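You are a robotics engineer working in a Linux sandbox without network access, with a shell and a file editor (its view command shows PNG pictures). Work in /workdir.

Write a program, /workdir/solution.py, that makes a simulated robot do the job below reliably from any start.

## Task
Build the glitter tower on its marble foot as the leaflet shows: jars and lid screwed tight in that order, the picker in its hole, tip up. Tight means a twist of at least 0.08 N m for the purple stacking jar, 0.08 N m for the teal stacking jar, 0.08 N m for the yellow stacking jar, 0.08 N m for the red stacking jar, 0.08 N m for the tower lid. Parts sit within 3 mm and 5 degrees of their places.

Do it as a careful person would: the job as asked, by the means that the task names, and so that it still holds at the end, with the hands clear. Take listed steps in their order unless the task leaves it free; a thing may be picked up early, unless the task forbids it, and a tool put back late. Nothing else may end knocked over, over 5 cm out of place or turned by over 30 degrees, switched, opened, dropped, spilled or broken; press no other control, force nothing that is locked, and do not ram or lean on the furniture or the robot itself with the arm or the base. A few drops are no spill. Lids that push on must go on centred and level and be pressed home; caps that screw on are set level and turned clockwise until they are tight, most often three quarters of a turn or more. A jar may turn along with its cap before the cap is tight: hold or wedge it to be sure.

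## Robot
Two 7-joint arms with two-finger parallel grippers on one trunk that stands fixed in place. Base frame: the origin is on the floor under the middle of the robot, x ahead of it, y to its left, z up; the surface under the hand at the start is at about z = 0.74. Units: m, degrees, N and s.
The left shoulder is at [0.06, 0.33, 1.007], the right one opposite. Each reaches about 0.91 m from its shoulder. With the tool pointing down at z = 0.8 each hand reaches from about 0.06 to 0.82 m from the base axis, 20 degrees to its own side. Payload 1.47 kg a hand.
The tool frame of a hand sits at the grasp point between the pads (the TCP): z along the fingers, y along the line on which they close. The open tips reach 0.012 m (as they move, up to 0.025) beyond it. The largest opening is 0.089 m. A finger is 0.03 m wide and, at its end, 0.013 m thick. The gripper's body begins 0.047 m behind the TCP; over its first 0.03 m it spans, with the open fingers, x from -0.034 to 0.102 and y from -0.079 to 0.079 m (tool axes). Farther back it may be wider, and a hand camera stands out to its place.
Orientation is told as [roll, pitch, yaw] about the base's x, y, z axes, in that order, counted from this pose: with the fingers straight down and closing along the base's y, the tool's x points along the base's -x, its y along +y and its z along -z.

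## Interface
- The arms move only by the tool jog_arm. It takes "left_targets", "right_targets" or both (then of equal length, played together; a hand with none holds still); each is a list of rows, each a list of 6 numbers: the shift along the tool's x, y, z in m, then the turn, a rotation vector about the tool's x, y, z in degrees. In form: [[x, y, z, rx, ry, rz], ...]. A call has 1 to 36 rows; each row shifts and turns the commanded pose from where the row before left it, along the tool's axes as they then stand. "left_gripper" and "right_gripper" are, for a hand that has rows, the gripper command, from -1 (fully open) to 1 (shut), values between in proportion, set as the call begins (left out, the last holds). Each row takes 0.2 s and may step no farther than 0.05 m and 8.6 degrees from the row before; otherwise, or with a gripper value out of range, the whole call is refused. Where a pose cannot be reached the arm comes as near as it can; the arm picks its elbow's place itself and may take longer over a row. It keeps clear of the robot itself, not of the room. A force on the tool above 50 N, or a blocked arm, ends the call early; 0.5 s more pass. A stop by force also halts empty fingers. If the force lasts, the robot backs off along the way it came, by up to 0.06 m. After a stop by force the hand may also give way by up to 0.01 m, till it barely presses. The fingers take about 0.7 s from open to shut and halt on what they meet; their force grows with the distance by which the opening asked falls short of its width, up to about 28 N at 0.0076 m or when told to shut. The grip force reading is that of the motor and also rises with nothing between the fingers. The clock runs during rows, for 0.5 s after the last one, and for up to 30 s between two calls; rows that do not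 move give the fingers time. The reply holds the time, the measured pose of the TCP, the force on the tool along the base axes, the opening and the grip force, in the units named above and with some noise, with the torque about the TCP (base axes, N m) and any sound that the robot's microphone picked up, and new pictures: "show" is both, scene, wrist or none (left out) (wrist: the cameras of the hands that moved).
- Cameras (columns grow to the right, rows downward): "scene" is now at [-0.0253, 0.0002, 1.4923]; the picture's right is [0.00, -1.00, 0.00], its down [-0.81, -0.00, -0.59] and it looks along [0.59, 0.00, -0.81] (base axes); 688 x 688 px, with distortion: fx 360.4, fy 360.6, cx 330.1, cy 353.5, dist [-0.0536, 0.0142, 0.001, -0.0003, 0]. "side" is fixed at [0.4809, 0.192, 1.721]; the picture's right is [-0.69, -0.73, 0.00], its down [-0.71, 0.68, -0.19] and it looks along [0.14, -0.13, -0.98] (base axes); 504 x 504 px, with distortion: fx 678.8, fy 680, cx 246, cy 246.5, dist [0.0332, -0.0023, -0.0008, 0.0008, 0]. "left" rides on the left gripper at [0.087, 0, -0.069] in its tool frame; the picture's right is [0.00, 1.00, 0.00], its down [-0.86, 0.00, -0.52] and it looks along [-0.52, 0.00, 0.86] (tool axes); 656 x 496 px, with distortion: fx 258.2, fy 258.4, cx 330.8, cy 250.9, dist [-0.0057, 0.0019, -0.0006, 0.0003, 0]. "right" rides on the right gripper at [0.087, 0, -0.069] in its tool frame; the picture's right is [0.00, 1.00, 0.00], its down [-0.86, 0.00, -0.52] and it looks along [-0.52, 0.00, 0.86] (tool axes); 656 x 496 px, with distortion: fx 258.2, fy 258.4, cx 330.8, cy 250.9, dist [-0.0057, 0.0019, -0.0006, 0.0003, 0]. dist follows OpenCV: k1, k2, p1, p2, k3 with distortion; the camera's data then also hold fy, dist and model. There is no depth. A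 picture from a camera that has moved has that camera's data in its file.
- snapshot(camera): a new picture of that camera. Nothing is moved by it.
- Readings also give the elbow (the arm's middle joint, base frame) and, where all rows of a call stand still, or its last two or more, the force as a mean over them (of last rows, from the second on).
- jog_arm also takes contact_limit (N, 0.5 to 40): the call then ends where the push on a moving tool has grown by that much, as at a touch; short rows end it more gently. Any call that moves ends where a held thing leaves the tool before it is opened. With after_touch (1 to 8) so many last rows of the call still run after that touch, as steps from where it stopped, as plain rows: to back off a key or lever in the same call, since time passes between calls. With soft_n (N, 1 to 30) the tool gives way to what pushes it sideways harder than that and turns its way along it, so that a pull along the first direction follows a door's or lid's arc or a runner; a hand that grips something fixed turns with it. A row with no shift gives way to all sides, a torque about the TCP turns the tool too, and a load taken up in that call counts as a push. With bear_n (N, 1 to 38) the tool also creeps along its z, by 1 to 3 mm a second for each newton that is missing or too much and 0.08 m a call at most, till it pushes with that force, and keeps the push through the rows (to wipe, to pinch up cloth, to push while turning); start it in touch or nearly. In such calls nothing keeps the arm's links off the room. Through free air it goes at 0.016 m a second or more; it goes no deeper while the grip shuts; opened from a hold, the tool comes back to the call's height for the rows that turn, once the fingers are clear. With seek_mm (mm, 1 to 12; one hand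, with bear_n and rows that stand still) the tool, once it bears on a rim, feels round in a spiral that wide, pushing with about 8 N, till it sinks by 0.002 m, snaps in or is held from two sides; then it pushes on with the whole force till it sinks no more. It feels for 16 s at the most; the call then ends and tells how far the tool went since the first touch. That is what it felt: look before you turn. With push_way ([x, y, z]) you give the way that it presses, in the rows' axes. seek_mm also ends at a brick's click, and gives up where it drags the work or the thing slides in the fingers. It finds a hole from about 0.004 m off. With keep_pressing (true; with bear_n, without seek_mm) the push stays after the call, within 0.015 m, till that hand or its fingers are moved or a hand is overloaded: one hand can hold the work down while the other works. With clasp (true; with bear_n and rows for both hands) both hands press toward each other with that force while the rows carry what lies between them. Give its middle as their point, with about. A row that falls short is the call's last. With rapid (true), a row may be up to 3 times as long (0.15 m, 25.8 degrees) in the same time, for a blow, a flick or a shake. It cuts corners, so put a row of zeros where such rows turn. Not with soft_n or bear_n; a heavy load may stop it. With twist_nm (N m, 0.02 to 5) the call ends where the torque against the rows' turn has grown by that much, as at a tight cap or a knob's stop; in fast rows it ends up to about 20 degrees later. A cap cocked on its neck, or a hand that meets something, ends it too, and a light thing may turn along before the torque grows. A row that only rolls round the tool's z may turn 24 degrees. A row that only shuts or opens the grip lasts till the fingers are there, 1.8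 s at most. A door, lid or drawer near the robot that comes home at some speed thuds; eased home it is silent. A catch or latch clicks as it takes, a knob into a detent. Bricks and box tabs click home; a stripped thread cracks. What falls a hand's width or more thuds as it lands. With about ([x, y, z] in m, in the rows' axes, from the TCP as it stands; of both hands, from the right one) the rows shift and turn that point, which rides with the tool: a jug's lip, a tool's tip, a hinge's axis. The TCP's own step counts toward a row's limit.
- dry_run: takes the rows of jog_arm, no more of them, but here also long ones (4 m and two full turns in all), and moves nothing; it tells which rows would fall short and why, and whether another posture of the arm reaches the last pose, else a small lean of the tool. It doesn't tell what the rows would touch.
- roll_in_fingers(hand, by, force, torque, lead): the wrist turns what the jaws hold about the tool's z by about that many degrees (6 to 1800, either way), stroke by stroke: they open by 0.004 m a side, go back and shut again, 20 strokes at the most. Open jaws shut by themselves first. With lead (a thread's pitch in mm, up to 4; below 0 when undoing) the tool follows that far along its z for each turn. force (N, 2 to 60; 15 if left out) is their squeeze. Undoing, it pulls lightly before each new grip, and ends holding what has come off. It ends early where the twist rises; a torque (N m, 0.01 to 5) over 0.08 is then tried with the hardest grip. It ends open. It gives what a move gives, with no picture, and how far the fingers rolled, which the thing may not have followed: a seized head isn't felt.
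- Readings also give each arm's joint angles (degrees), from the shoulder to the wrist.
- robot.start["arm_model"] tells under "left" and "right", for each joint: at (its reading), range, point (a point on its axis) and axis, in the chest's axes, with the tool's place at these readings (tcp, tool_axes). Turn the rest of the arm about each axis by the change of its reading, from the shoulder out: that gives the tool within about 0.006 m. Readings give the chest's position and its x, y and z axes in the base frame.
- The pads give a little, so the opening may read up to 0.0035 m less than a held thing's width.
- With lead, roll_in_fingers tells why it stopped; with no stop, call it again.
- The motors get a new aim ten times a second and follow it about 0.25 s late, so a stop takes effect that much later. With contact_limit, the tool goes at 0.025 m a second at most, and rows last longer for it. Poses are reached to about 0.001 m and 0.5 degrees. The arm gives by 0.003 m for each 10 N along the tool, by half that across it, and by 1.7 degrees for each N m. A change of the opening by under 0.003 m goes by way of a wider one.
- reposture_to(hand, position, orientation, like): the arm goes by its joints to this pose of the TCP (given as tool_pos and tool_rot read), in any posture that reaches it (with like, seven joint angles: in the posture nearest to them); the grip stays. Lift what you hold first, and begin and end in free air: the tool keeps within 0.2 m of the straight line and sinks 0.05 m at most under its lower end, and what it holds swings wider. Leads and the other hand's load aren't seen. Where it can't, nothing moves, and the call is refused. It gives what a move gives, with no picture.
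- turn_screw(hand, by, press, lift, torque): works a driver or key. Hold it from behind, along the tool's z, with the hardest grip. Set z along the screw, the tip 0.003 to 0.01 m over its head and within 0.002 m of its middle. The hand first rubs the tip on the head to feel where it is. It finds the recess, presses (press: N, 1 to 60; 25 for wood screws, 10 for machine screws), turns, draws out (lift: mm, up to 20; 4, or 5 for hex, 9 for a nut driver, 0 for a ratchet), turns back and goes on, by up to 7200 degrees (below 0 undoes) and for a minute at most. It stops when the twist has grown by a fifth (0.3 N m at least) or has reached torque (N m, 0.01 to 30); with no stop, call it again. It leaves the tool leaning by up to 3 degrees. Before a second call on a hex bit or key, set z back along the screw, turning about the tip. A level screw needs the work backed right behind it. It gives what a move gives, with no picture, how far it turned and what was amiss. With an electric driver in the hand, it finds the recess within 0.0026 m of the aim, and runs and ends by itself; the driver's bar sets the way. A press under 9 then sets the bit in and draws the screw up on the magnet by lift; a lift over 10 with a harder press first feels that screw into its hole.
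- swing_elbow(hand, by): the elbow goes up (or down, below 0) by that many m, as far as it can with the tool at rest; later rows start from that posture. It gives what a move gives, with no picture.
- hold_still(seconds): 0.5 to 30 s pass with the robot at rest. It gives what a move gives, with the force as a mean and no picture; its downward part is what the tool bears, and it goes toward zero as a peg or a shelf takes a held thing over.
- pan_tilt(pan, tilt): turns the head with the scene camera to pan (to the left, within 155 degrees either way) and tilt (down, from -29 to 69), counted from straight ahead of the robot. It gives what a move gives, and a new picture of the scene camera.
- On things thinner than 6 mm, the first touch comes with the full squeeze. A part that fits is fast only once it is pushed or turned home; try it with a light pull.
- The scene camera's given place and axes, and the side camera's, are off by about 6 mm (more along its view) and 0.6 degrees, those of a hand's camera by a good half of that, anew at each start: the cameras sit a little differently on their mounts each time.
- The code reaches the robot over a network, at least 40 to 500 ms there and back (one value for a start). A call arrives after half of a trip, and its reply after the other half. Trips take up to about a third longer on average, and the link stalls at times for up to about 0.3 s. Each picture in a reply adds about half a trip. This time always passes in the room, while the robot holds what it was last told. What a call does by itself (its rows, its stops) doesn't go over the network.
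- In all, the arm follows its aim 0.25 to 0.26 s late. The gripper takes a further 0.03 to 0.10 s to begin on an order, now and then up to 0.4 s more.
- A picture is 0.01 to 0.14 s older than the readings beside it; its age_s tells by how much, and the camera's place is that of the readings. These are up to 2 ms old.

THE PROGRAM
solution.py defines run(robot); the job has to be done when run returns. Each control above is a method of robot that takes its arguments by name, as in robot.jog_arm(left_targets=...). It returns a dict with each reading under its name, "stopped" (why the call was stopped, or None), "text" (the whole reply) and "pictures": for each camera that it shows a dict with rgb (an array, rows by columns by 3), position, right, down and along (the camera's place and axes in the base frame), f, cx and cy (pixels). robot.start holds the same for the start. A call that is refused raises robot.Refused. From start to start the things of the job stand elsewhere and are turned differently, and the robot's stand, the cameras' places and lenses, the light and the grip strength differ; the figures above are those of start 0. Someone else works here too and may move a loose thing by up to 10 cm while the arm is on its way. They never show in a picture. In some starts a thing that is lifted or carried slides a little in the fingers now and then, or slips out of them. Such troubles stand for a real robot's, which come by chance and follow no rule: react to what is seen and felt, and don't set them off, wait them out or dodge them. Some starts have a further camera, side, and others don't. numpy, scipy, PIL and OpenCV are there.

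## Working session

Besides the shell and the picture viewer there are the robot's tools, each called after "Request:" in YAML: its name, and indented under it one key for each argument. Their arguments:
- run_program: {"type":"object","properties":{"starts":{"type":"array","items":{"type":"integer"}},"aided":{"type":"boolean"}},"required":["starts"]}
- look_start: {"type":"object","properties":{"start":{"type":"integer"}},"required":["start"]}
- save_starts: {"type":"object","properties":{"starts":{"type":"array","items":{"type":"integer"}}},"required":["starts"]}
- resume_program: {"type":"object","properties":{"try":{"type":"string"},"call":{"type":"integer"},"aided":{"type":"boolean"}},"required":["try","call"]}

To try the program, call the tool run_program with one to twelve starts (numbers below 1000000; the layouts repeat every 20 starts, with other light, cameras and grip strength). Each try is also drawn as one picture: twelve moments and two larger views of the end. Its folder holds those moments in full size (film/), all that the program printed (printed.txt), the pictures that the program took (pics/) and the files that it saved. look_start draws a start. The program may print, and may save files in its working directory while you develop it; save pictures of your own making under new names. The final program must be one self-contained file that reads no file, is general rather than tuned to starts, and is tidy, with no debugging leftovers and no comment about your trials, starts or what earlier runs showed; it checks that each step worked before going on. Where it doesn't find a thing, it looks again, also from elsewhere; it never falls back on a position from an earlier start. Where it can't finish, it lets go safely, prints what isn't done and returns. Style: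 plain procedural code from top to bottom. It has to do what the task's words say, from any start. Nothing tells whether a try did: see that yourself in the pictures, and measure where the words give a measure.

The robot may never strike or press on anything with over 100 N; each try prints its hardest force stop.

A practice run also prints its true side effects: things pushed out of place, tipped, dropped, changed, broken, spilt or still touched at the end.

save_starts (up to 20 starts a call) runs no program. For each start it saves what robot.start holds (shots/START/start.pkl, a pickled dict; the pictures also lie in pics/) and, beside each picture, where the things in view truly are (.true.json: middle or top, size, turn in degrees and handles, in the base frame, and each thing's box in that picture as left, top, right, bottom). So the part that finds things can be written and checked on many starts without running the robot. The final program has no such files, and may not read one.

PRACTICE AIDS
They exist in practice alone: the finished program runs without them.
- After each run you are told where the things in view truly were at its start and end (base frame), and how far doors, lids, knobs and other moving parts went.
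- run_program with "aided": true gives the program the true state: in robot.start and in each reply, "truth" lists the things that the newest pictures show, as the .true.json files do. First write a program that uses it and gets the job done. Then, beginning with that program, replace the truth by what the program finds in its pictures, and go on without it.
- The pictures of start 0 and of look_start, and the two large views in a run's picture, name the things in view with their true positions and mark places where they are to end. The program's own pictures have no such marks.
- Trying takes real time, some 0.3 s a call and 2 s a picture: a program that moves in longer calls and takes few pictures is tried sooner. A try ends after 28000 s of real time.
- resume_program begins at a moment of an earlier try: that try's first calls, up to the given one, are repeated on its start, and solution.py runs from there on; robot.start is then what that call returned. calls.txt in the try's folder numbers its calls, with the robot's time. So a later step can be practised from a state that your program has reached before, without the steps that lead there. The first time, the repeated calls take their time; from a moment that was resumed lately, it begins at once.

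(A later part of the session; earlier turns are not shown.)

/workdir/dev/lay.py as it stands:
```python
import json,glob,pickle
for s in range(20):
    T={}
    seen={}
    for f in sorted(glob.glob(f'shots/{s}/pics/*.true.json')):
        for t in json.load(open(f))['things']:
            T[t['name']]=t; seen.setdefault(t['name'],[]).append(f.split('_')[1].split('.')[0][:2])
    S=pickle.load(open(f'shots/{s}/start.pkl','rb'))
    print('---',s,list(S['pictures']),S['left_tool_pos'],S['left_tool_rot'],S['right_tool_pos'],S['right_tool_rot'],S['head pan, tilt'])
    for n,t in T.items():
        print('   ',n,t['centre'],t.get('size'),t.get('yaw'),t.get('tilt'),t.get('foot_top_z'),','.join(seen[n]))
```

```bash
cd /workdir && ls && ls dev runs && cat dev/geo.py dev/mont.py dev/collect.py
```

```text
dev
pics
runs
shots
solution.py
start0
v
dev:
collect.py
geo.py
lay.py
lib0.py
mont.py

runs:
002_start0
003_start0
004_start0
005_start0
006_start0
007_start0
008_start0
009_start0
010_start0
011_start0
012_start12
012_start4
012_start5
012_start8
013_start21
013_start22
013_start23
013_start26
013_start27
013_start29
013_start30
013_start31
013_start33
013_start35
import json,cv2,numpy as np
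def load(f):
    c=json.load(open(f.replace('.png','.json'))); c['rgb']=cv2.imread(f)[:,:,::-1].copy()
    for k in ('position','right','down','along','dist'): c[k]=np.array(c.get(k,[0]*5),float)
    return c
def proj(c,P):
    P=np.asarray(P,float); d=P-c['position']
    z=d@c['along']; x=d@c['right']/z; y=d@c['down']/z
    k1,k2,p1,p2,k3=c['dist']; r2=x*x+y*y; g=1+k1*r2+k2*r2*r2+k3*r2**3
    return np.stack([c['f']*(x*g+2*p1*x*y+p2*(r2+2*x*x))+c['cx'],c.get('fy',c['f'])*(y*g+p1*(r2+2*y*y)+2*p2*x*y)+c['cy']],-1)
def plane(c,o,ex,ey,w,h,res):
    u=(np.arange(int(w/res))*res-w/2); v=(np.arange(int(h/res))*res-h/2)
    P=np.array(o)+u[None,:,None]*np.array(ex)+v[:,None,None]*np.array(ey)
    m=proj(c,P).astype(np.float32)
    return cv2.remap(c['rgb'],m[...,0],m[...,1],cv2.INTER_CUBIC)
def grid(im,res,step=0.01):
    im=np.clip(im.astype(float)*1.7,0,255).astype(np.uint8).copy();h,w=im.shape[:2];n=step/res
    for k in range(-20,21):
        x=int(round(w/2+k*n));y=int(round(h/2+k*n))
        for kk in range(-20,21):
            cv2.circle(im,(x,int(round(h/2+kk*n))),1,(255,255,0) if k and kk else (255,0,0),-1)
    return im
import sys,cv2,numpy as np
def mont(ims,cols,size=None,labels=None):
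    if size: ims=[cv2.resize(i,size,interpolation=cv2.INTER_AREA if size[0]<i.shape[1] else cv2.INTER_CUBIC) for i in ims]
    h=max(i.shape[0] for i in ims); w=max(i.shape[1] for i in ims)
    rows=(len(ims)+cols-1)//cols
    o=np.zeros((rows*h,cols*w,3),np.uint8)
    for k,i in enumerate(ims):
        r,c=divmod(k,cols); o[r*h:r*h+i.shape[0],c*w:c*w+i.shape[1]]=i
        if labels: cv2.putText(o,str(labels[k]),(c*w+3,r*h+14),0,0.5,(0,255,255),1)
    return o
if __name__=='__main__':
    out=sys.argv[1]; cols=int(sys.argv[2]); sc=float(sys.argv[3]); fs=sys.argv[4:]
    ims=[cv2.imread(f) for f in fs]
    ims=[cv2.resize(i,None,fx=sc,fy=sc,interpolation=cv2.INTER_AREA if sc<1 else cv2.INTER_CUBIC) for i in ims]
    cv2.imwrite(out,mont(ims,cols,labels=[f[-28:] for f in fs]))
import numpy as np, json
from scipy.spatial.transform import Rotation as Rot
R0=np.diag([-1.,1.,-1.]); S={}; aim={}
SH={'left':np.array([.06,.33,1.007]),'right':np.array([.06,-.33,1.007])}
def axes(e): return Rot.from_euler('xyz',e,degrees=True).as_matrix()@R0
def rows_for(h,goal):
    a=aim[h]; d=np.array(goal,float)-a
    n=int(max(1,np.ceil(np.linalg.norm(d[:3])/.045),np.ceil(np.linalg.norm(d[3:])/8)))
    P=[a+d*k/n for k in range(n+1)]; aim[h]=P[-1]
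    return [[float(v) for v in np.r_[axes(p[3:]).T@(q[:3]-p[:3]),Rot.from_matrix(axes(p[3:]).T@axes(q[3:])).as_rotvec(degrees=True)]] for p,q in zip(P,P[1:])]
LOG=[]
def go(robot,h,goal,tag=None,**k):
    rows=rows_for(h,goal)+([[0]*6] if tag else [])
    while rows:
        last=len(rows)<=36
        r=robot.jog_arm(**{h+'_targets':rows[:36]},**k,**({'show':'wrist'} if tag and last else {})); rows=rows[36:]; S.update(r)
        if r['stopped'] or 'out of reach' in r['text']: print('!!',tag,r['stopped'],[l for l in r['text'].split('\n') if 'reach' in l])
    if tag:
        t=r['truth']; t=t['things'] if isinstance(t,dict) else t
        LOG.append(dict(tag=tag,hand=h,truth=t,pos=r[h+'_tool_pos'],rot=r[h+'_tool_rot'],q=r[h+'_joint angles'],w=r[h+'_grip_width'],time=r['time_s']))
        for x in t: T[x['name']]=x
T={}
def run(robot):
    S.update(robot.start)
    t=S['truth']; t=t['things'] if isinstance(t,dict) else t
    for x in t: T[x['name']]=x
    for h in SH: aim[h]=np.r_[S[h+'_tool_pos'],S[h+'_tool_rot']]
    go(robot,'right',[.30,-.42,1.10,0,0,-40])
    go(robot,'left',[.30,.42,1.10,0,0,40])
    r=robot.pan_tilt(pan=6,tilt=48)
    go(robot,'right',[.45,-.12,1.05,0,0,-15],'survey')
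    go(robot,'right',[.50,-.12,1.00,0,0,-100],'survey')
    go(robot,'right',[.30,-.42,1.10,0,0,-40])
    go(robot,'left',[.48,.16,1.08,0,0,15],'survey')
    go(robot,'left',[.56,.02,1.05,0,0,80],'survey')
    go(robot,'left',[.62,.18,1.02,0,0,160],'survey')
    go(robot,'left',[.56,.26,1.00,0,0,260],'survey')
    for n in ('marble foot','black stacking jar','purple stacking jar','teal stacking jar','yellow stacking jar','red stacking jar','tower lid'):
        c=np.array(T[n]['centre']); d=c-SH['left']; r=np.hypot(*d[:2]); az=np.degrees(np.arctan2(d[1],d[0]))
        top=T[n]['foot_top_z'][1]
        b=0 if r<.69 else min(40,(r-.68)/.004)
        go(robot,'left',[*aim['left'][:2],.95,*aim['left'][3:]])
        yaw=az+180 if b else az+np.random.default_rng(int(c[0]*1000)).uniform(60,300)
        go(robot,'left',[*(c[:2]-(d[:2]/r*.03 if b else 0)),.93,0,b,yaw],left_gripper=-.5)
        go(robot,'left',[*c[:2],top+.085,0,b,yaw],'hover '+n)
        c=np.array(T[n]['centre'])
        go(robot,'left',[*c[:2],top+.04,0,b,yaw],'low '+n)
    go(robot,'left',[*aim['left'][:2],.95,*aim['left'][3:]])
    go(robot,'left',[.35,.40,1.05,0,0,100])
    c=np.array(T['gem picker']['centre']); yaw=T['gem picker']['yaw']+90
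    go(robot,'right',[*c[:2],.95,0,0,yaw],right_gripper=.3)
    go(robot,'right',[*c[:2],.86,0,0,yaw],'hover gem picker')
    c=np.array(T['gem picker']['centre']); yaw=T['gem picker']['yaw']+90
    go(robot,'right',[*c[:2],.80,0,0,yaw],'low gem picker')
    json.dump(LOG,open('log.json','w'))
```

```bash
cd /workdir && python3 dev/lay.py; cat dev/lib0.py
```

```text
--- 0 ['scene', 'right', 'left', 'side'] [0.3721, 0.1226, 1.088] [0.0, 0.0, 0.0] [0.4265, -0.1793, 1.0241] [0.0, 0.0, 0.0] [0.2, 53.9]
    marble foot [0.586, 0.036, 0.751] [0.12, 0.08, 0.022] 107.0 0 [0.74, 0.762] le,ri,sc,si
    black stacking jar [0.666, -0.049, 0.756] [0.04, 0.04, 0.032] 24.0 0 [0.74, 0.772] le,ri,sc,si
    gem picker [0.56, -0.111, 0.758] [0.009, 0.009, 0.115] -147.0 90 [0.754, 0.763] le,ri,sc,si
    purple stacking jar [0.574, 0.21, 0.756] [0.04, 0.04, 0.032] -135.0 0 [0.74, 0.772] le,ri,sc,si
    teal stacking jar [0.463, -0.042, 0.756] [0.04, 0.04, 0.032] -117.0 0 [0.74, 0.772] le,ri,sc,si
    yellow stacking jar [0.672, 0.194, 0.756] [0.04, 0.04, 0.032] -79.0 0 [0.74, 0.772] le,ri,sc,si
    red stacking jar [0.409, 0.018, 0.756] [0.04, 0.04, 0.032] -154.0 0 [0.74, 0.772] le,ri,sc,si
    tower lid [0.825, 0.184, 0.747] [0.04, 0.04, 0.014] 106.0 0 [0.74, 0.754] le,ri,sc,si
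    picker rest [0.555, -0.103, 0.749] [0.032, 0.072, 0.018] -147.0 0 [0.74, 0.758] le,ri,sc,si
    light switch rocker [0.66, -0.519, 1.193] None None None None le,ri,sc,si
--- 1 ['scene', 'right', 'left', 'side'] [0.4294, 0.3174, 1.005] [0.0, 0.0, 0.0] [0.4484, -0.1145, 0.9858] [0.0, 0.0, 0.0] [12.7, 51.7]
    marble foot [0.651, 0.267, 0.751] [0.12, 0.08, 0.022] -94.0 0 [0.74, 0.762] le,ri,sc,si
    black stacking jar [0.628, 0.108, 0.756] [0.04, 0.04, 0.032] -130.0 0 [0.74, 0.772] le,ri,sc,si
    gem picker [0.574, -0.018, 0.758] [0.009, 0.009, 0.115] -135.0 90 [0.754, 0.763] le,ri,sc,si
    purple stacking jar [0.804, 0.311, 0.756] [0.04, 0.04, 0.032] 145.0 0 [0.74, 0.772] le,ri,sc,si
    teal stacking jar [0.66, 0.029, 0.756] [0.04, 0.04, 0.032] -38.0 0 [0.74, 0.772] le,ri,sc,si
    yellow stacking jar [0.832, 0.212, 0.756] [0.04, 0.04, 0.032] 3.0 0 [0.74, 0.772] le,ri,sc,si
    red stacking jar [0.442, 0.024, 0.756] [0.04, 0.04, 0.032] 85.0 0 [0.74, 0.772] le,ri,sc,si
    tower lid [0.514, 0.181, 0.747] [0.04, 0.04, 0.014] -93.0 0 [0.74, 0.754] le,ri,sc,si
    picker rest [0.567, -0.011, 0.749] [0.032, 0.072, 0.018] -135.0 0 [0.74, 0.758] le,ri,sc,si
    glitter tower leaflet [0.814, -0.101, 0.873] [0.42, 0.193, 0.265] -118.0 0 [0.74, 1.005] le,ri,sc,si
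--- 2 ['scene', 'right', 'left', 'side'] [0.3832, 0.0806, 1.0851] [0.0, 0.0, 0.0] [0.401, -0.231, 1.0445] [0.0, 0.0, 0.0] [-6.4, 53.6]
    marble foot [0.583, -0.011, 0.751] [0.12, 0.08, 0.022] -171.0 0 [0.74, 0.762] le,ri,sc,si
    black stacking jar [0.405, 0.012, 0.756] [0.04, 0.04, 0.032] -11.0 0 [0.74, 0.772] le,ri,sc,si
    gem picker [0.436, -0.172, 0.758] [0.009, 0.009, 0.115] -143.0 90 [0.754, 0.763] le,ri,sc,si
    purple stacking jar [0.645, 0.106, 0.756] [0.04, 0.04, 0.032] -44.0 0 [0.74, 0.772] le,ri,sc,si
    teal stacking jar [0.565, -0.168, 0.756] [0.04, 0.04, 0.032] 34.0 0 [0.74, 0.772] le,ri,sc,si
    yellow stacking jar [0.518, 0.146, 0.756] [0.04, 0.04, 0.032] 74.0 0 [0.74, 0.772] le,ri,sc,si
    red stacking jar [0.651, -0.138, 0.756] [0.04, 0.04, 0.032] -95.0 0 [0.74, 0.772] le,ri,sc,si
    tower lid [0.708, 0.147, 0.747] [0.04, 0.04, 0.014] -173.0 0 [0.74, 0.754] le,ri,sc,si
    picker rest [0.43, -0.164, 0.749] [0.032, 0.072, 0.018] -143.0 0 [0.74, 0.758] le,ri,sc,si
--- 3 ['scene', 'right', 'left', 'side'] [0.3717, 0.1229, 1.0819] [0.0, 0.0, 0.0] [0.3681, -0.1335, 1.0792] [0.0, 0.0, 0.0] [8.6, 53.6]
    marble foot [0.56, 0.03, 0.751] [0.12, 0.08, 0.022] 128.0 0 [0.74, 0.762] le,ri,sc,si
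    black stacking jar [0.757, 0.074, 0.756] [0.04, 0.04, 0.032] -124.0 0 [0.74, 0.772] le,ri,sc,si
    gem picker [0.489, -0.119, 0.758] [0.009, 0.009, 0.115] -126.0 90 [0.754, 0.763] le,ri,sc,si
    purple stacking jar [0.743, 0.334, 0.756] [0.04, 0.04, 0.032] -78.0 0 [0.74, 0.772] le,ri,sc,si
    teal stacking jar [0.465, 0.156, 0.756] [0.04, 0.04, 0.032] -28.0 0 [0.74, 0.772] le,ri,sc,si
    yellow stacking jar [0.648, -0.04, 0.756] [0.04, 0.04, 0.032] 118.0 0 [0.74, 0.772] le,ri,sc,si
    red stacking jar [0.39, -0.075, 0.756] [0.04, 0.04, 0.032] -58.0 0 [0.74, 0.772] le,ri,sc,si
    tower lid [0.7, 0.124, 0.747] [0.04, 0.04, 0.014] 104.0 0 [0.74, 0.754] le,ri,sc,si
    picker rest [0.481, -0.113, 0.749] [0.032, 0.072, 0.018] -126.0 0 [0.74, 0.758] le,ri,sc,si
--- 4 ['scene', 'right', 'left', 'side'] [0.4559, 0.2069, 0.9843] [0.0, 0.0, 0.0] [0.4403, -0.1426, 1.0447] [0.0, 0.0, 0.0] [-0.7, 48.5]
    marble foot [0.734, 0.197, 0.751] [0.12, 0.08, 0.022] -152.0 0 [0.74, 0.762] le,ri,sc,si
    black stacking jar [0.789, 0.077, 0.756] [0.04, 0.04, 0.032] -141.0 0 [0.74, 0.772] le,ri,sc,si
    gem picker [0.58, -0.048, 0.758] [0.009, 0.009, 0.115] -135.0 90 [0.754, 0.763] le,ri,sc,si
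    purple stacking jar [0.572, 0.215, 0.756] [0.04, 0.04, 0.032] 116.0 0 [0.74, 0.772] le,ri,sc,si
    teal stacking jar [0.597, -0.173, 0.756] [0.04, 0.04, 0.032] 71.0 0 [0.74, 0.772] le,ri,sc,si
    yellow stacking jar [0.67, 0.058, 0.756] [0.04, 0.04, 0.032] 129.0 0 [0.74, 0.772] le,ri,sc,si
    red stacking jar [0.724, -0.099, 0.756] [0.04, 0.04, 0.032] 73.0 0 [0.74, 0.772] le,ri,sc,si
    tower lid [0.832, 0.264, 0.747] [0.04, 0.04, 0.014] -105.0 0 [0.74, 0.754] le,ri,sc,si
    picker rest [0.573, -0.041, 0.749] [0.032, 0.072, 0.018] -135.0 0 [0.74, 0.758] le,ri,sc,si
--- 5 ['scene', 'right', 'left', 'side'] [0.4464, 0.3215, 1.0124] [0.0, 0.0, 0.0] [0.448, -0.1163, 0.984] [0.0, 0.0, 0.0] [10.3, 42.6]
    marble foot [0.715, 0.272, 0.751] [0.12, 0.08, 0.022] -1.0 0 [0.74, 0.762] le,ri,sc,si
    black stacking jar [0.689, 0.123, 0.756] [0.04, 0.04, 0.032] 50.0 0 [0.74, 0.772] le,ri,sc,si
    gem picker [0.475, -0.053, 0.758] [0.009, 0.009, 0.115] -155.0 90 [0.754, 0.763] le,ri,sc,si
    purple stacking jar [0.537, 0.011, 0.756] [0.04, 0.04, 0.032] 151.0 0 [0.74, 0.772] le,ri,sc,si
    teal stacking jar [0.589, 0.067, 0.756] [0.04, 0.04, 0.032] -179.0 0 [0.74, 0.772] le,ri,sc,si
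    yellow stacking jar [0.805, 0.032, 0.756] [0.04, 0.04, 0.032] 129.0 0 [0.74, 0.772] le,ri,sc,si
    red stacking jar [0.598, -0.075, 0.756] [0.04, 0.04, 0.032] -45.0 0 [0.74, 0.772] le,ri,sc,si
    tower lid [0.853, 0.244, 0.747] [0.04, 0.04, 0.014] -152.0 0 [0.74, 0.754] le,ri,sc,si
    picker rest [0.471, -0.045, 0.749] [0.032, 0.072, 0.018] -155.0 0 [0.74, 0.758] le,ri,sc,si
--- 6 ['scene', 'right', 'left', 'side'] [0.4533, 0.1934, 0.9867] [0.0, 0.0, 0.0] [0.445, -0.1268, 1.0403] [0.0, 0.0, 0.0] [6.9, 42.7]
    marble foot [0.632, 0.073, 0.751] [0.12, 0.08, 0.022] 110.0 0 [0.74, 0.762] le,ri,sc,si
    black stacking jar [0.671, -0.054, 0.756] [0.04, 0.04, 0.032] -149.0 0 [0.74, 0.772] le,ri,sc,si
    gem picker [0.548, -0.123, 0.758] [0.009, 0.009, 0.115] -116.0 90 [0.754, 0.763] le,ri,sc,si
    purple stacking jar [0.512, 0.012, 0.756] [0.04, 0.04, 0.032] 101.0 0 [0.74, 0.772] le,ri,sc,si
    teal stacking jar [0.442, 0.05, 0.756] [0.04, 0.04, 0.032] 154.0 0 [0.74, 0.772] le,ri,sc,si
    yellow stacking jar [0.818, 0.195, 0.756] [0.04, 0.04, 0.032] -79.0 0 [0.74, 0.772] le,ri,sc,si
    red stacking jar [0.727, 0.17, 0.756] [0.04, 0.04, 0.032] -124.0 0 [0.74, 0.772] le,ri,sc,si
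    tower lid [0.795, 0.119, 0.747] [0.04, 0.04, 0.014] -57.0 0 [0.74, 0.754] le,ri,sc,si
    picker rest [0.539, -0.119, 0.749] [0.032, 0.072, 0.018] -116.0 0 [0.74, 0.758] le,ri,sc,si
    glitter tower leaflet [0.813, -0.138, 0.873] [0.42, 0.193, 0.265] -135.0 0 [0.74, 1.005] le,ri,sc,si
--- 7 ['scene', 'right', 'left', 'side'] [0.4204, 0.1936, 1.019] [0.0, 0.0, 0.0] [0.4448, -0.1282, 1.0191] [0.0, 0.0, 0.0] [11.2, 43.7]
    marble foot [0.657, 0.129, 0.751] [0.12, 0.08, 0.022] 0.0 0 [0.74, 0.762] le,ri,sc,si
    black stacking jar [0.644, -0.046, 0.756] [0.04, 0.04, 0.032] -151.0 0 [0.74, 0.772] le,ri,sc,si
    gem picker [0.463, -0.074, 0.758] [0.009, 0.009, 0.115] -126.0 90 [0.754, 0.763] le,ri,sc,si
    purple stacking jar [0.67, 0.28, 0.756] [0.04, 0.04, 0.032] 119.0 0 [0.74, 0.772] le,ri,sc,si
    teal stacking jar [0.477, 0.12, 0.756] [0.04, 0.04, 0.032] 24.0 0 [0.74, 0.772] le,ri,sc,si
    yellow stacking jar [0.535, 0.214, 0.756] [0.04, 0.04, 0.032] -52.0 0 [0.74, 0.772] le,ri,sc,si
    red stacking jar [0.695, 0.015, 0.756] [0.04, 0.04, 0.032] -129.0 0 [0.74, 0.772] le,ri,sc,si
    tower lid [0.765, 0.25, 0.747] [0.04, 0.04, 0.014] -7.0 0 [0.74, 0.754] le,ri,sc,si
    picker rest [0.456, -0.069, 0.749] [0.032, 0.072, 0.018] -126.0 0 [0.74, 0.758] le,ri,sc,si
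--- 8 ['scene', 'right', 'left', 'side'] [0.4597, 0.2719, 1.008] [-0.1, -0.1, 0.0] [0.4437, -0.1316, 1.0451] [0.0, 0.0, 0.0] [-5.5, 49.0]
    marble foot [0.523, 0.085, 0.751] [0.12, 0.08, 0.022] 128.0 0 [0.74, 0.762] le,ri,sc,si
    black stacking jar [0.657, 0.19, 0.756] [0.04, 0.04, 0.032] 51.0 0 [0.74, 0.772] le,ri,sc,si
    gem picker [0.504, -0.094, 0.758] [0.009, 0.009, 0.115] -152.0 90 [0.754, 0.763] le,ri,sc,si
    purple stacking jar [0.675, 0.106, 0.756] [0.04, 0.04, 0.032] -46.0 0 [0.74, 0.772] le,ri,sc,si
    teal stacking jar [0.419, -0.132, 0.756] [0.04, 0.04, 0.032] -177.0 0 [0.74, 0.772] le,ri,sc,si
    yellow stacking jar [0.706, 0.28, 0.756] [0.04, 0.04, 0.032] -146.0 0 [0.74, 0.772] le,ri,sc,si
    red stacking jar [0.758, 0.172, 0.756] [0.04, 0.04, 0.032] -114.0 0 [0.74, 0.772] le,ri,sc,si
    tower lid [0.649, 0.015, 0.747] [0.04, 0.04, 0.014] -124.0 0 [0.74, 0.754] le,ri,sc,si
    picker rest [0.5, -0.086, 0.749] [0.032, 0.072, 0.018] -152.0 0 [0.74, 0.758] le,ri,sc,si
    glitter tower leaflet [0.777, -0.188, 0.873] [0.42, 0.193, 0.265] -121.0 0 [0.74, 1.005] le,ri,sc,si
--- 9 ['scene', 'right', 'left', 'side'] [0.3942, 0.2426, 1.0429] [0.0, 0.0, 0.0] [0.4345, -0.1594, 0.9915] [0.0, 0.0, 0.0] [6.0, 53.0]
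    marble foot [0.59, 0.069, 0.751] [0.12, 0.08, 0.022] -20.0 0 [0.74, 0.762] le,ri,sc,si
    black stacking jar [0.709, -0.04, 0.756] [0.04, 0.04, 0.032] -50.0 0 [0.74, 0.772] le,ri,sc,si
    gem picker [0.538, -0.083, 0.758] [0.009, 0.009, 0.115] -96.0 90 [0.754, 0.763] le,ri,sc,si
    purple stacking jar [0.411, 0.009, 0.756] [0.04, 0.04, 0.032] 176.0 0 [0.74, 0.772] le,ri,sc,si
    teal stacking jar [0.664, 0.165, 0.756] [0.04, 0.04, 0.032] -61.0 0 [0.74, 0.772] le,ri,sc,si
    yellow stacking jar [0.695, -0.144, 0.756] [0.04, 0.04, 0.032] -25.0 0 [0.74, 0.772] le,ri,sc,si
    red stacking jar [0.736, 0.116, 0.756] [0.04, 0.04, 0.032] -26.0 0 [0.74, 0.772] le,ri,sc,si
    tower lid [0.782, 0.006, 0.747] [0.04, 0.04, 0.014] 22.0 0 [0.74, 0.754] le,ri,sc,si
    picker rest [0.528, -0.082, 0.749] [0.032, 0.072, 0.018] -96.0 0 [0.74, 0.758] le,ri,sc,si
--- 10 ['scene', 'right', 'left', 'side'] [0.4849, 0.396, 0.9839] [0.1, -0.1, 0.0] [0.3906, -0.0311, 1.0897] [0.0, 0.0, 0.0] [8.2, 51.8]
    marble foot [0.683, 0.142, 0.751] [0.12, 0.08, 0.022] -57.0 0 [0.74, 0.762] le,ri,sc,si
    black stacking jar [0.505, 0.151, 0.756] [0.04, 0.04, 0.032] 120.0 0 [0.74, 0.772] le,ri,sc,si
    gem picker [0.581, 0.028, 0.758] [0.009, 0.009, 0.115] -168.0 90 [0.754, 0.763] le,ri,sc,si
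    purple stacking jar [0.819, 0.264, 0.756] [0.04, 0.04, 0.032] -176.0 0 [0.74, 0.772] le,ri,sc,si
    teal stacking jar [0.761, 0.21, 0.756] [0.04, 0.04, 0.032] 67.0 0 [0.74, 0.772] le,ri,sc,si
    yellow stacking jar [0.704, 0.397, 0.756] [0.04, 0.04, 0.032] -49.0 0 [0.74, 0.772] le,ri,sc,si
    red stacking jar [0.62, 0.29, 0.756] [0.04, 0.04, 0.032] 111.0 0 [0.74, 0.772] le,ri,sc,si
    tower lid [0.716, 0.273, 0.747] [0.04, 0.04, 0.014] -138.0 0 [0.74, 0.754] le,ri,sc,si
    picker rest [0.579, 0.037, 0.749] [0.032, 0.072, 0.018] -168.0 0 [0.74, 0.758] le,ri,sc,si
--- 11 ['scene', 'right', 'left', 'side'] [0.3894, 0.25, 1.0696] [0.0, 0.0, 0.0] [0.4429, -0.1336, 1.0559] [0.0, 0.0, 0.0] [4.1, 51.8]
    marble foot [0.667, 0.06, 0.751] [0.12, 0.08, 0.022] -5.0 0 [0.74, 0.762] le,ri,sc,si
    black stacking jar [0.541, 0.131, 0.756] [0.04, 0.04, 0.032] -50.0 0 [0.74, 0.772] le,ri,sc,si
    gem picker [0.563, -0.094, 0.758] [0.009, 0.009, 0.115] -138.0 90 [0.754, 0.763] le,ri,sc,si
    purple stacking jar [0.565, 0.237, 0.756] [0.04, 0.04, 0.032] -140.0 0 [0.74, 0.772] le,ri,sc,si
    teal stacking jar [0.432, 0.014, 0.756] [0.04, 0.04, 0.032] 136.0 0 [0.74, 0.772] le,ri,sc,si
    yellow stacking jar [0.616, -0.044, 0.756] [0.04, 0.04, 0.032] -31.0 0 [0.74, 0.772] le,ri,sc,si
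    red stacking jar [0.485, 0.179, 0.756] [0.04, 0.04, 0.032] -8.0 0 [0.74, 0.772] le,ri,sc,si
    tower lid [0.68, 0.252, 0.747] [0.04, 0.04, 0.014] 87.0 0 [0.74, 0.754] le,ri,sc,si
    picker rest [0.557, -0.087, 0.749] [0.032, 0.072, 0.018] -138.0 0 [0.74, 0.758] le,ri,sc,si
    glitter tower leaflet [0.819, -0.113, 0.873] [0.42, 0.193, 0.265] -134.0 0 [0.74, 1.005] le,ri,sc,si
--- 12 ['scene', 'right', 'left', 'side'] [0.4654, 0.2616, 1.0063] [-0.1, -0.1, 0.0] [0.432, -0.1656, 1.0503] [0.0, 0.0, 0.0] [6.6, 42.0]
    marble foot [0.659, 0.269, 0.751] [0.12, 0.08, 0.022] 163.0 0 [0.74, 0.762] le,ri,sc,si
    black stacking jar [0.708, 0.114, 0.756] [0.04, 0.04, 0.032] 130.0 0 [0.74, 0.772] le,ri,sc,si
    gem picker [0.595, -0.075, 0.758] [0.009, 0.009, 0.115] -135.0 90 [0.754, 0.763] le,ri,sc,si
    purple stacking jar [0.769, 0.018, 0.756] [0.04, 0.04, 0.032] -25.0 0 [0.74, 0.772] le,ri,sc,si
    teal stacking jar [0.579, -0.177, 0.756] [0.04, 0.04, 0.032] 86.0 0 [0.74, 0.772] le,ri,sc,si
    yellow stacking jar [0.562, 0.197, 0.756] [0.04, 0.04, 0.032] 62.0 0 [0.74, 0.772] le,ri,sc,si
    red stacking jar [0.502, 0.055, 0.756] [0.04, 0.04, 0.032] 31.0 0 [0.74, 0.772] le,ri,sc,si
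    tower lid [0.87, 0.19, 0.747] [0.04, 0.04, 0.014] -30.0 0 [0.74, 0.754] le,ri,sc,si
    picker rest [0.588, -0.068, 0.749] [0.032, 0.072, 0.018] -135.0 0 [0.74, 0.758] le,ri,sc,si
    light switch rocker [0.695, -0.483, 1.193] None None None None le,ri,sc,si
--- 13 ['scene', 'right', 'left', 'side'] [0.4056, 0.2228, 1.0676] [0.0, 0.0, 0.0] [0.3841, -0.0749, 1.0627] [0.0, 0.0, -0.1] [8.2, 51.7]
    marble foot [0.533, 0.099, 0.751] [0.12, 0.08, 0.022] -25.0 0 [0.74, 0.762] le,ri,sc,si
    black stacking jar [0.67, 0.352, 0.756] [0.04, 0.04, 0.032] -94.0 0 [0.74, 0.772] le,ri,sc,si
    gem picker [0.452, -0.04, 0.758] [0.009, 0.009, 0.115] -148.0 90 [0.754, 0.763] le,ri,sc,si
    purple stacking jar [0.753, 0.264, 0.756] [0.04, 0.04, 0.032] 4.0 0 [0.74, 0.772] le,ri,sc,si
    teal stacking jar [0.659, 0.05, 0.756] [0.04, 0.04, 0.032] -153.0 0 [0.74, 0.772] le,ri,sc,si
    yellow stacking jar [0.696, -0.01, 0.756] [0.04, 0.04, 0.032] 101.0 0 [0.74, 0.772] le,ri,sc,si
    red stacking jar [0.656, 0.207, 0.756] [0.04, 0.04, 0.032] -123.0 0 [0.74, 0.772] le,ri,sc,si
    tower lid [0.894, 0.247, 0.747] [0.04, 0.04, 0.014] 84.0 0 [0.74, 0.754] le,ri,sc,si
    picker rest [0.447, -0.032, 0.749] [0.032, 0.072, 0.018] -148.0 0 [0.74, 0.758] le,ri,sc,si
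--- 14 ['scene', 'right', 'left', 'side'] [0.41, 0.215, 1.0367] [0.0, 0.0, 0.0] [0.3855, -0.0692, 1.0723] [0.0, 0.0, 0.0] [6.4, 51.1]
    marble foot [0.578, 0.118, 0.751] [0.12, 0.08, 0.022] -47.0 0 [0.74, 0.762] le,ri,sc,si
    black stacking jar [0.649, -0.09, 0.756] [0.04, 0.04, 0.032] -53.0 0 [0.74, 0.772] le,ri,sc,si
    gem picker [0.491, -0.106, 0.758] [0.009, 0.009, 0.115] -170.0 90 [0.754, 0.763] le,ri,sc,si
    purple stacking jar [0.709, 0.13, 0.756] [0.04, 0.04, 0.032] 20.0 0 [0.74, 0.772] le,ri,sc,si
    teal stacking jar [0.477, 0.098, 0.756] [0.04, 0.04, 0.032] -151.0 0 [0.74, 0.772] le,ri,sc,si
    yellow stacking jar [0.667, 0.026, 0.756] [0.04, 0.04, 0.032] -27.0 0 [0.74, 0.772] le,ri,sc,si
    red stacking jar [0.773, 0.216, 0.756] [0.04, 0.04, 0.032] 123.0 0 [0.74, 0.772] le,ri,sc,si
    tower lid [0.686, 0.229, 0.747] [0.04, 0.04, 0.014] -117.0 0 [0.74, 0.754] le,ri,sc,si
    picker rest [0.489, -0.097, 0.749] [0.032, 0.072, 0.018] -170.0 0 [0.74, 0.758] le,ri,sc,si
--- 15 ['scene', 'right', 'left', 'side'] [0.4066, 0.221, 1.0533] [0.0, 0.0, 0.0] [0.4973, -0.0969, 1.004] [0.0, 0.0, 0.0] [1.0, 50.9]
    marble foot [0.673, 0.186, 0.751] [0.12, 0.08, 0.022] -120.0 0 [0.74, 0.762] le,ri,sc,si
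    black stacking jar [0.673, -0.072, 0.756] [0.04, 0.04, 0.032] -55.0 0 [0.74, 0.772] le,ri,sc,si
    gem picker [0.512, 0.046, 0.758] [0.009, 0.009, 0.115] -107.0 90 [0.754, 0.763] le,ri,sc,si
    purple stacking jar [0.761, 0.064, 0.756] [0.04, 0.04, 0.032] -109.0 0 [0.74, 0.772] le,ri,sc,si
    teal stacking jar [0.597, 0.248, 0.756] [0.04, 0.04, 0.032] 40.0 0 [0.74, 0.772] le,ri,sc,si
    yellow stacking jar [0.719, 0.335, 0.756] [0.04, 0.04, 0.032] -153.0 0 [0.74, 0.772] le,ri,sc,si
    red stacking jar [0.505, -0.139, 0.756] [0.04, 0.04, 0.032] 99.0 0 [0.74, 0.772] le,ri,sc,si
    tower lid [0.875, 0.198, 0.747] [0.04, 0.04, 0.014] -92.0 0 [0.74, 0.754] le,ri,sc,si
    picker rest [0.503, 0.049, 0.749] [0.032, 0.072, 0.018] -107.0 0 [0.74, 0.758] le,ri,sc,si
    glitter tower leaflet [0.867, -0.123, 0.873] [0.42, 0.193, 0.265] -127.0 0 [0.74, 1.005] le,ri,sc,si
--- 16 ['scene', 'right', 'left', 'side'] [0.4481, 0.1155, 0.9944] [0.0, 0.0, 0.0] [0.3883, -0.2519, 1.059] [0.0, 0.0, 0.0] [-4.7, 47.5]
    marble foot [0.671, 0.08, 0.751] [0.12, 0.08, 0.022] 152.0 0 [0.74, 0.762] le,ri,sc,si
    black stacking jar [0.519, -0.075, 0.756] [0.04, 0.04, 0.032] -87.0 0 [0.74, 0.772] le,ri,sc,si
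    gem picker [0.496, -0.204, 0.758] [0.009, 0.009, 0.115] -162.0 90 [0.754, 0.763] le,ri,sc,si
    purple stacking jar [0.463, 0.043, 0.756] [0.04, 0.04, 0.032] -119.0 0 [0.74, 0.772] le,ri,sc,si
    teal stacking jar [0.382, -0.186, 0.756] [0.04, 0.04, 0.032] -34.0 0 [0.74, 0.772] le,ri,sc,si
    yellow stacking jar [0.78, 0.005, 0.756] [0.04, 0.04, 0.032] 51.0 0 [0.74, 0.772] le,ri,sc,si
    red stacking jar [0.634, -0.064, 0.756] [0.04, 0.04, 0.032] -64.0 0 [0.74, 0.772] le,ri,sc,si
    tower lid [0.829, 0.109, 0.747] [0.04, 0.04, 0.014] -142.0 0 [0.74, 0.754] le,ri,sc,si
    picker rest [0.493, -0.195, 0.749] [0.032, 0.072, 0.018] -162.0 0 [0.74, 0.758] le,ri,sc,si
--- 17 ['scene', 'right', 'left', 'side'] [0.4418, 0.1377, 1.034] [0.0, 0.0, 0.0] [0.4394, -0.2303, 1.0713] [0.0, 0.0, -0.1] [-7.6, 51.1]
    marble foot [0.578, 0.028, 0.751] [0.12, 0.08, 0.022] 110.0 0 [0.74, 0.762] le,ri,sc,si
    black stacking jar [0.648, -0.193, 0.756] [0.04, 0.04, 0.032] -42.0 0 [0.74, 0.772] le,ri,sc,si
    gem picker [0.552, -0.175, 0.758] [0.009, 0.009, 0.115] -141.0 90 [0.754, 0.763] le,ri,sc,si
    purple stacking jar [0.64, -0.096, 0.756] [0.04, 0.04, 0.032] -42.0 0 [0.74, 0.772] le,ri,sc,si
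    teal stacking jar [0.701, 0.107, 0.756] [0.04, 0.04, 0.032] -100.0 0 [0.74, 0.772] le,ri,sc,si
    yellow stacking jar [0.479, -0.089, 0.756] [0.04, 0.04, 0.032] 136.0 0 [0.74, 0.772] le,ri,sc,si
    red stacking jar [0.534, -0.249, 0.756] [0.04, 0.04, 0.032] 125.0 0 [0.74, 0.772] le,ri,sc,si
    tower lid [0.818, 0.035, 0.747] [0.04, 0.04, 0.014] -147.0 0 [0.74, 0.754] le,ri,sc,si
    picker rest [0.546, -0.167, 0.749] [0.032, 0.072, 0.018] -141.0 0 [0.74, 0.758] le,ri,sc,si
--- 18 ['scene', 'right', 'left', 'side'] [0.4133, 0.2084, 1.0635] [0.0, 0.0, 0.0] [0.4434, -0.132, 1.0066] [0.0, 0.0, 0.0] [-4.1, 52.5]
    marble foot [0.488, 0.048, 0.751] [0.12, 0.08, 0.022] -104.0 0 [0.74, 0.762] le,ri,sc,si
    black stacking jar [0.561, -0.216, 0.756] [0.04, 0.04, 0.032] 43.0 0 [0.74, 0.772] le,ri,sc,si
    gem picker [0.38, -0.123, 0.758] [0.009, 0.009, 0.115] -120.0 90 [0.754, 0.763] le,ri,sc,si
    purple stacking jar [0.556, -0.088, 0.756] [0.04, 0.04, 0.032] 67.0 0 [0.74, 0.772] le,ri,sc,si
    teal stacking jar [0.617, 0.132, 0.756] [0.04, 0.04, 0.032] 117.0 0 [0.74, 0.772] le,ri,sc,si
    yellow stacking jar [0.611, -0.038, 0.756] [0.04, 0.04, 0.032] 168.0 0 [0.74, 0.772] le,ri,sc,si
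    red stacking jar [0.814, 0.152, 0.756] [0.04, 0.04, 0.032] -57.0 0 [0.74, 0.772] le,ri,sc,si
    tower lid [0.597, 0.219, 0.747] [0.04, 0.04, 0.014] -158.0 0 [0.74, 0.754] le,ri,sc,si
    picker rest [0.372, -0.118, 0.749] [0.032, 0.072, 0.018] -120.0 0 [0.74, 0.758] le,ri,sc,si
    glitter tower leaflet [0.856, -0.189, 0.873] [0.42, 0.193, 0.265] -127.0 0 [0.74, 1.005] le,ri,sc,si
--- 19 ['scene', 'right', 'left', 'side'] [0.4645, 0.263, 1.0114] [-0.1, -0.1, 0.0] [0.4352, -0.1573, 1.0346] [0.0, 0.0, 0.0] [4.0, 43.6]
    marble foot [0.517, 0.194, 0.751] [0.12, 0.08, 0.022] -29.0 0 [0.74, 0.762] le,ri,sc,si
    black stacking jar [0.456, 0.022, 0.756] [0.04, 0.04, 0.032] -176.0 0 [0.74, 0.772] le,ri,sc,si
    gem picker [0.557, -0.099, 0.758] [0.009, 0.009, 0.115] -120.0 90 [0.754, 0.763] le,ri,sc,si
    purple stacking jar [0.79, 0.067, 0.756] [0.04, 0.04, 0.032] 94.0 0 [0.74, 0.772] le,ri,sc,si
    teal stacking jar [0.589, -0.02, 0.756] [0.04, 0.04, 0.032] -87.0 0 [0.74, 0.772] le,ri,sc,si
    yellow stacking jar [0.649, 0.262, 0.756] [0.04, 0.04, 0.032] -148.0 0 [0.74, 0.772] le,ri,sc,si
    red stacking jar [0.618, 0.055, 0.756] [0.04, 0.04, 0.032] 148.0 0 [0.74, 0.772] le,ri,sc,si
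    tower lid [0.667, 0.103, 0.747] [0.04, 0.04, 0.014] 172.0 0 [0.74, 0.754] le,ri,sc,si
    picker rest [0.549, -0.094, 0.749] [0.032, 0.072, 0.018] -120.0 0 [0.74, 0.758] le,ri,sc,si
    glitter tower leaflet [0.807, -0.148, 0.873] [0.42, 0.193, 0.265] -138.0 0 [0.74, 1.005] le,ri,sc,si
import numpy as np, cv2, pickle
from scipy.spatial.transform import Rotation as Rot
R0=np.diag([-1.,1.,-1.])
S={}
def upd(r):
    S.update(r); return r
def pose(h):
    return np.array(S[h+'_tool_pos'],float), Rot.from_euler('xyz',S[h+'_tool_rot'],degrees=True).as_matrix()@R0
def ori(yaw,pitch=0,roll=0):
    return Rot.from_euler('xyz',[roll,pitch,yaw],degrees=True).as_matrix()@R0
def rows_to(p0,Ra,p1,Rb,step=0.045,ang=8.0,n=None):
    rv=Rot.from_matrix(Ra.T@Rb).as_rotvec()
    n=n or max(1,int(np.ceil(np.linalg.norm(p1-p0)/step)),int(np.ceil(np.degrees(np.linalg.norm(rv))/ang)))
    rows=[];R=Ra;d=Rot.from_rotvec(rv/n).as_matrix()
    for i in range(n):
        rows.append([float(v) for v in np.r_[R.T@(p1-p0)/n,np.degrees(rv/n)]]);R=R@d
    return rows
def brief(h):
    return f"t={S['time_s']} {h} p={S[h+'_tool_pos']} r={S[h+'_tool_rot']} F={S[h+'_contact_force']} T={S[h+'_torque']} w={S[h+'_grip_width']} g={S[h+'_gripper_force']} q={S[h+'_joint angles']} stop={S['stopped']}"
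def go(robot,h,p,R=None,grip=None,step=0.045,**kw):
    p0,Ra=pose(h)
    rows=rows_to(p0,Ra,np.array(p,float),Ra if R is None else R,step)
    if grip is not None: kw[h+'_gripper']=grip
    while rows:
        r=upd(robot.jog_arm(**{h+'_targets':rows[:36]},**kw)); rows=rows[36:]
    print(brief(h)); return r
def cam_look(robot,h,target,dist,yaw,pitch=0):
    R=ori(yaw,pitch)
    along=R@np.array([-0.517,0,0.856]); c=np.array(target)-along*dist
    return go(robot,h,c-R@np.array([0.087,0,-0.069]),R,show='wrist')
def jog(robot,h,rows,grip=None,**kw):
    if grip is not None: kw[h+'_gripper']=grip
    r=upd(robot.jog_arm(**{h+'_targets':rows},**kw)); print(brief(h)); extra(r); return r
def extra(r):
    for l in r['text'].split('\n'):
        if not l.startswith(('time_s','left_','right_','chest','head pan','left joints','right joints','truth')): print('     >>',l[:400])
def truth(r=None):
    t=(r or S)['truth']
    t=t['things'] if isinstance(t,dict) else t
    return {x['name']:x for x in t}
def tr(robot,*names,cam='side'):
    r=robot.snapshot(camera=cam); T=truth(r)
    for n,x in T.items():
        if any(k in n for k in names): print('     TRUE',n,x['centre'],x.get('yaw'),x.get('tilt'),x.get('foot_top_z'),{k:v for k,v in x.items() if k not in('name','centre','yaw','tilt','foot_top_z','size','box')})
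    return T
Z=[0]*6
def brief(h):
    return f"t={S['time_s']} {h[0]} p={S[h+'_tool_pos']} r={S[h+'_tool_rot']} F={S[h+'_contact_force']} T={S[h+'_torque']} w={S[h+'_grip_width']} g={S[h+'_gripper_force']} q7={S[h+'_joint angles'][6]}"
def fine(robot,h,p,R,n=3,tol=0.0004):
    for i in range(n):
        p0,Ra=pose(h)
        if np.linalg.norm(p0-p)<tol: break
        go(robot,h,p,R)
def rel(robot,*names,cam='left'):
    T=truth(robot.snapshot(camera=cam)); o=[]
    for k in names:
        for n,x in T.items():
            if k in n and 'leaflet' not in n: o.append(f"{k} {x['centre']} y{x['yaw']} t{x['tilt']}")
    print('     TRUE',' | '.join(o)); return T
def brief(h):
    return f"{S[h+'_tool_pos']} r{S[h+'_tool_rot']} F{S[h+'_contact_force']} T{S[h+'_torque']} w{S[h+'_grip_width']} g{S[h+'_gripper_force']}".replace(', ',',')+(' STOP '+S['stopped'][11:75] if S['stopped'] else '')
def extra(r):
    for l in r['text'].split('\n'):
        if not l.startswith(('time_s','left_','right_','chest','head pan','left joints','right joints','truth','stopped')): print('     >>',l[:200])
```

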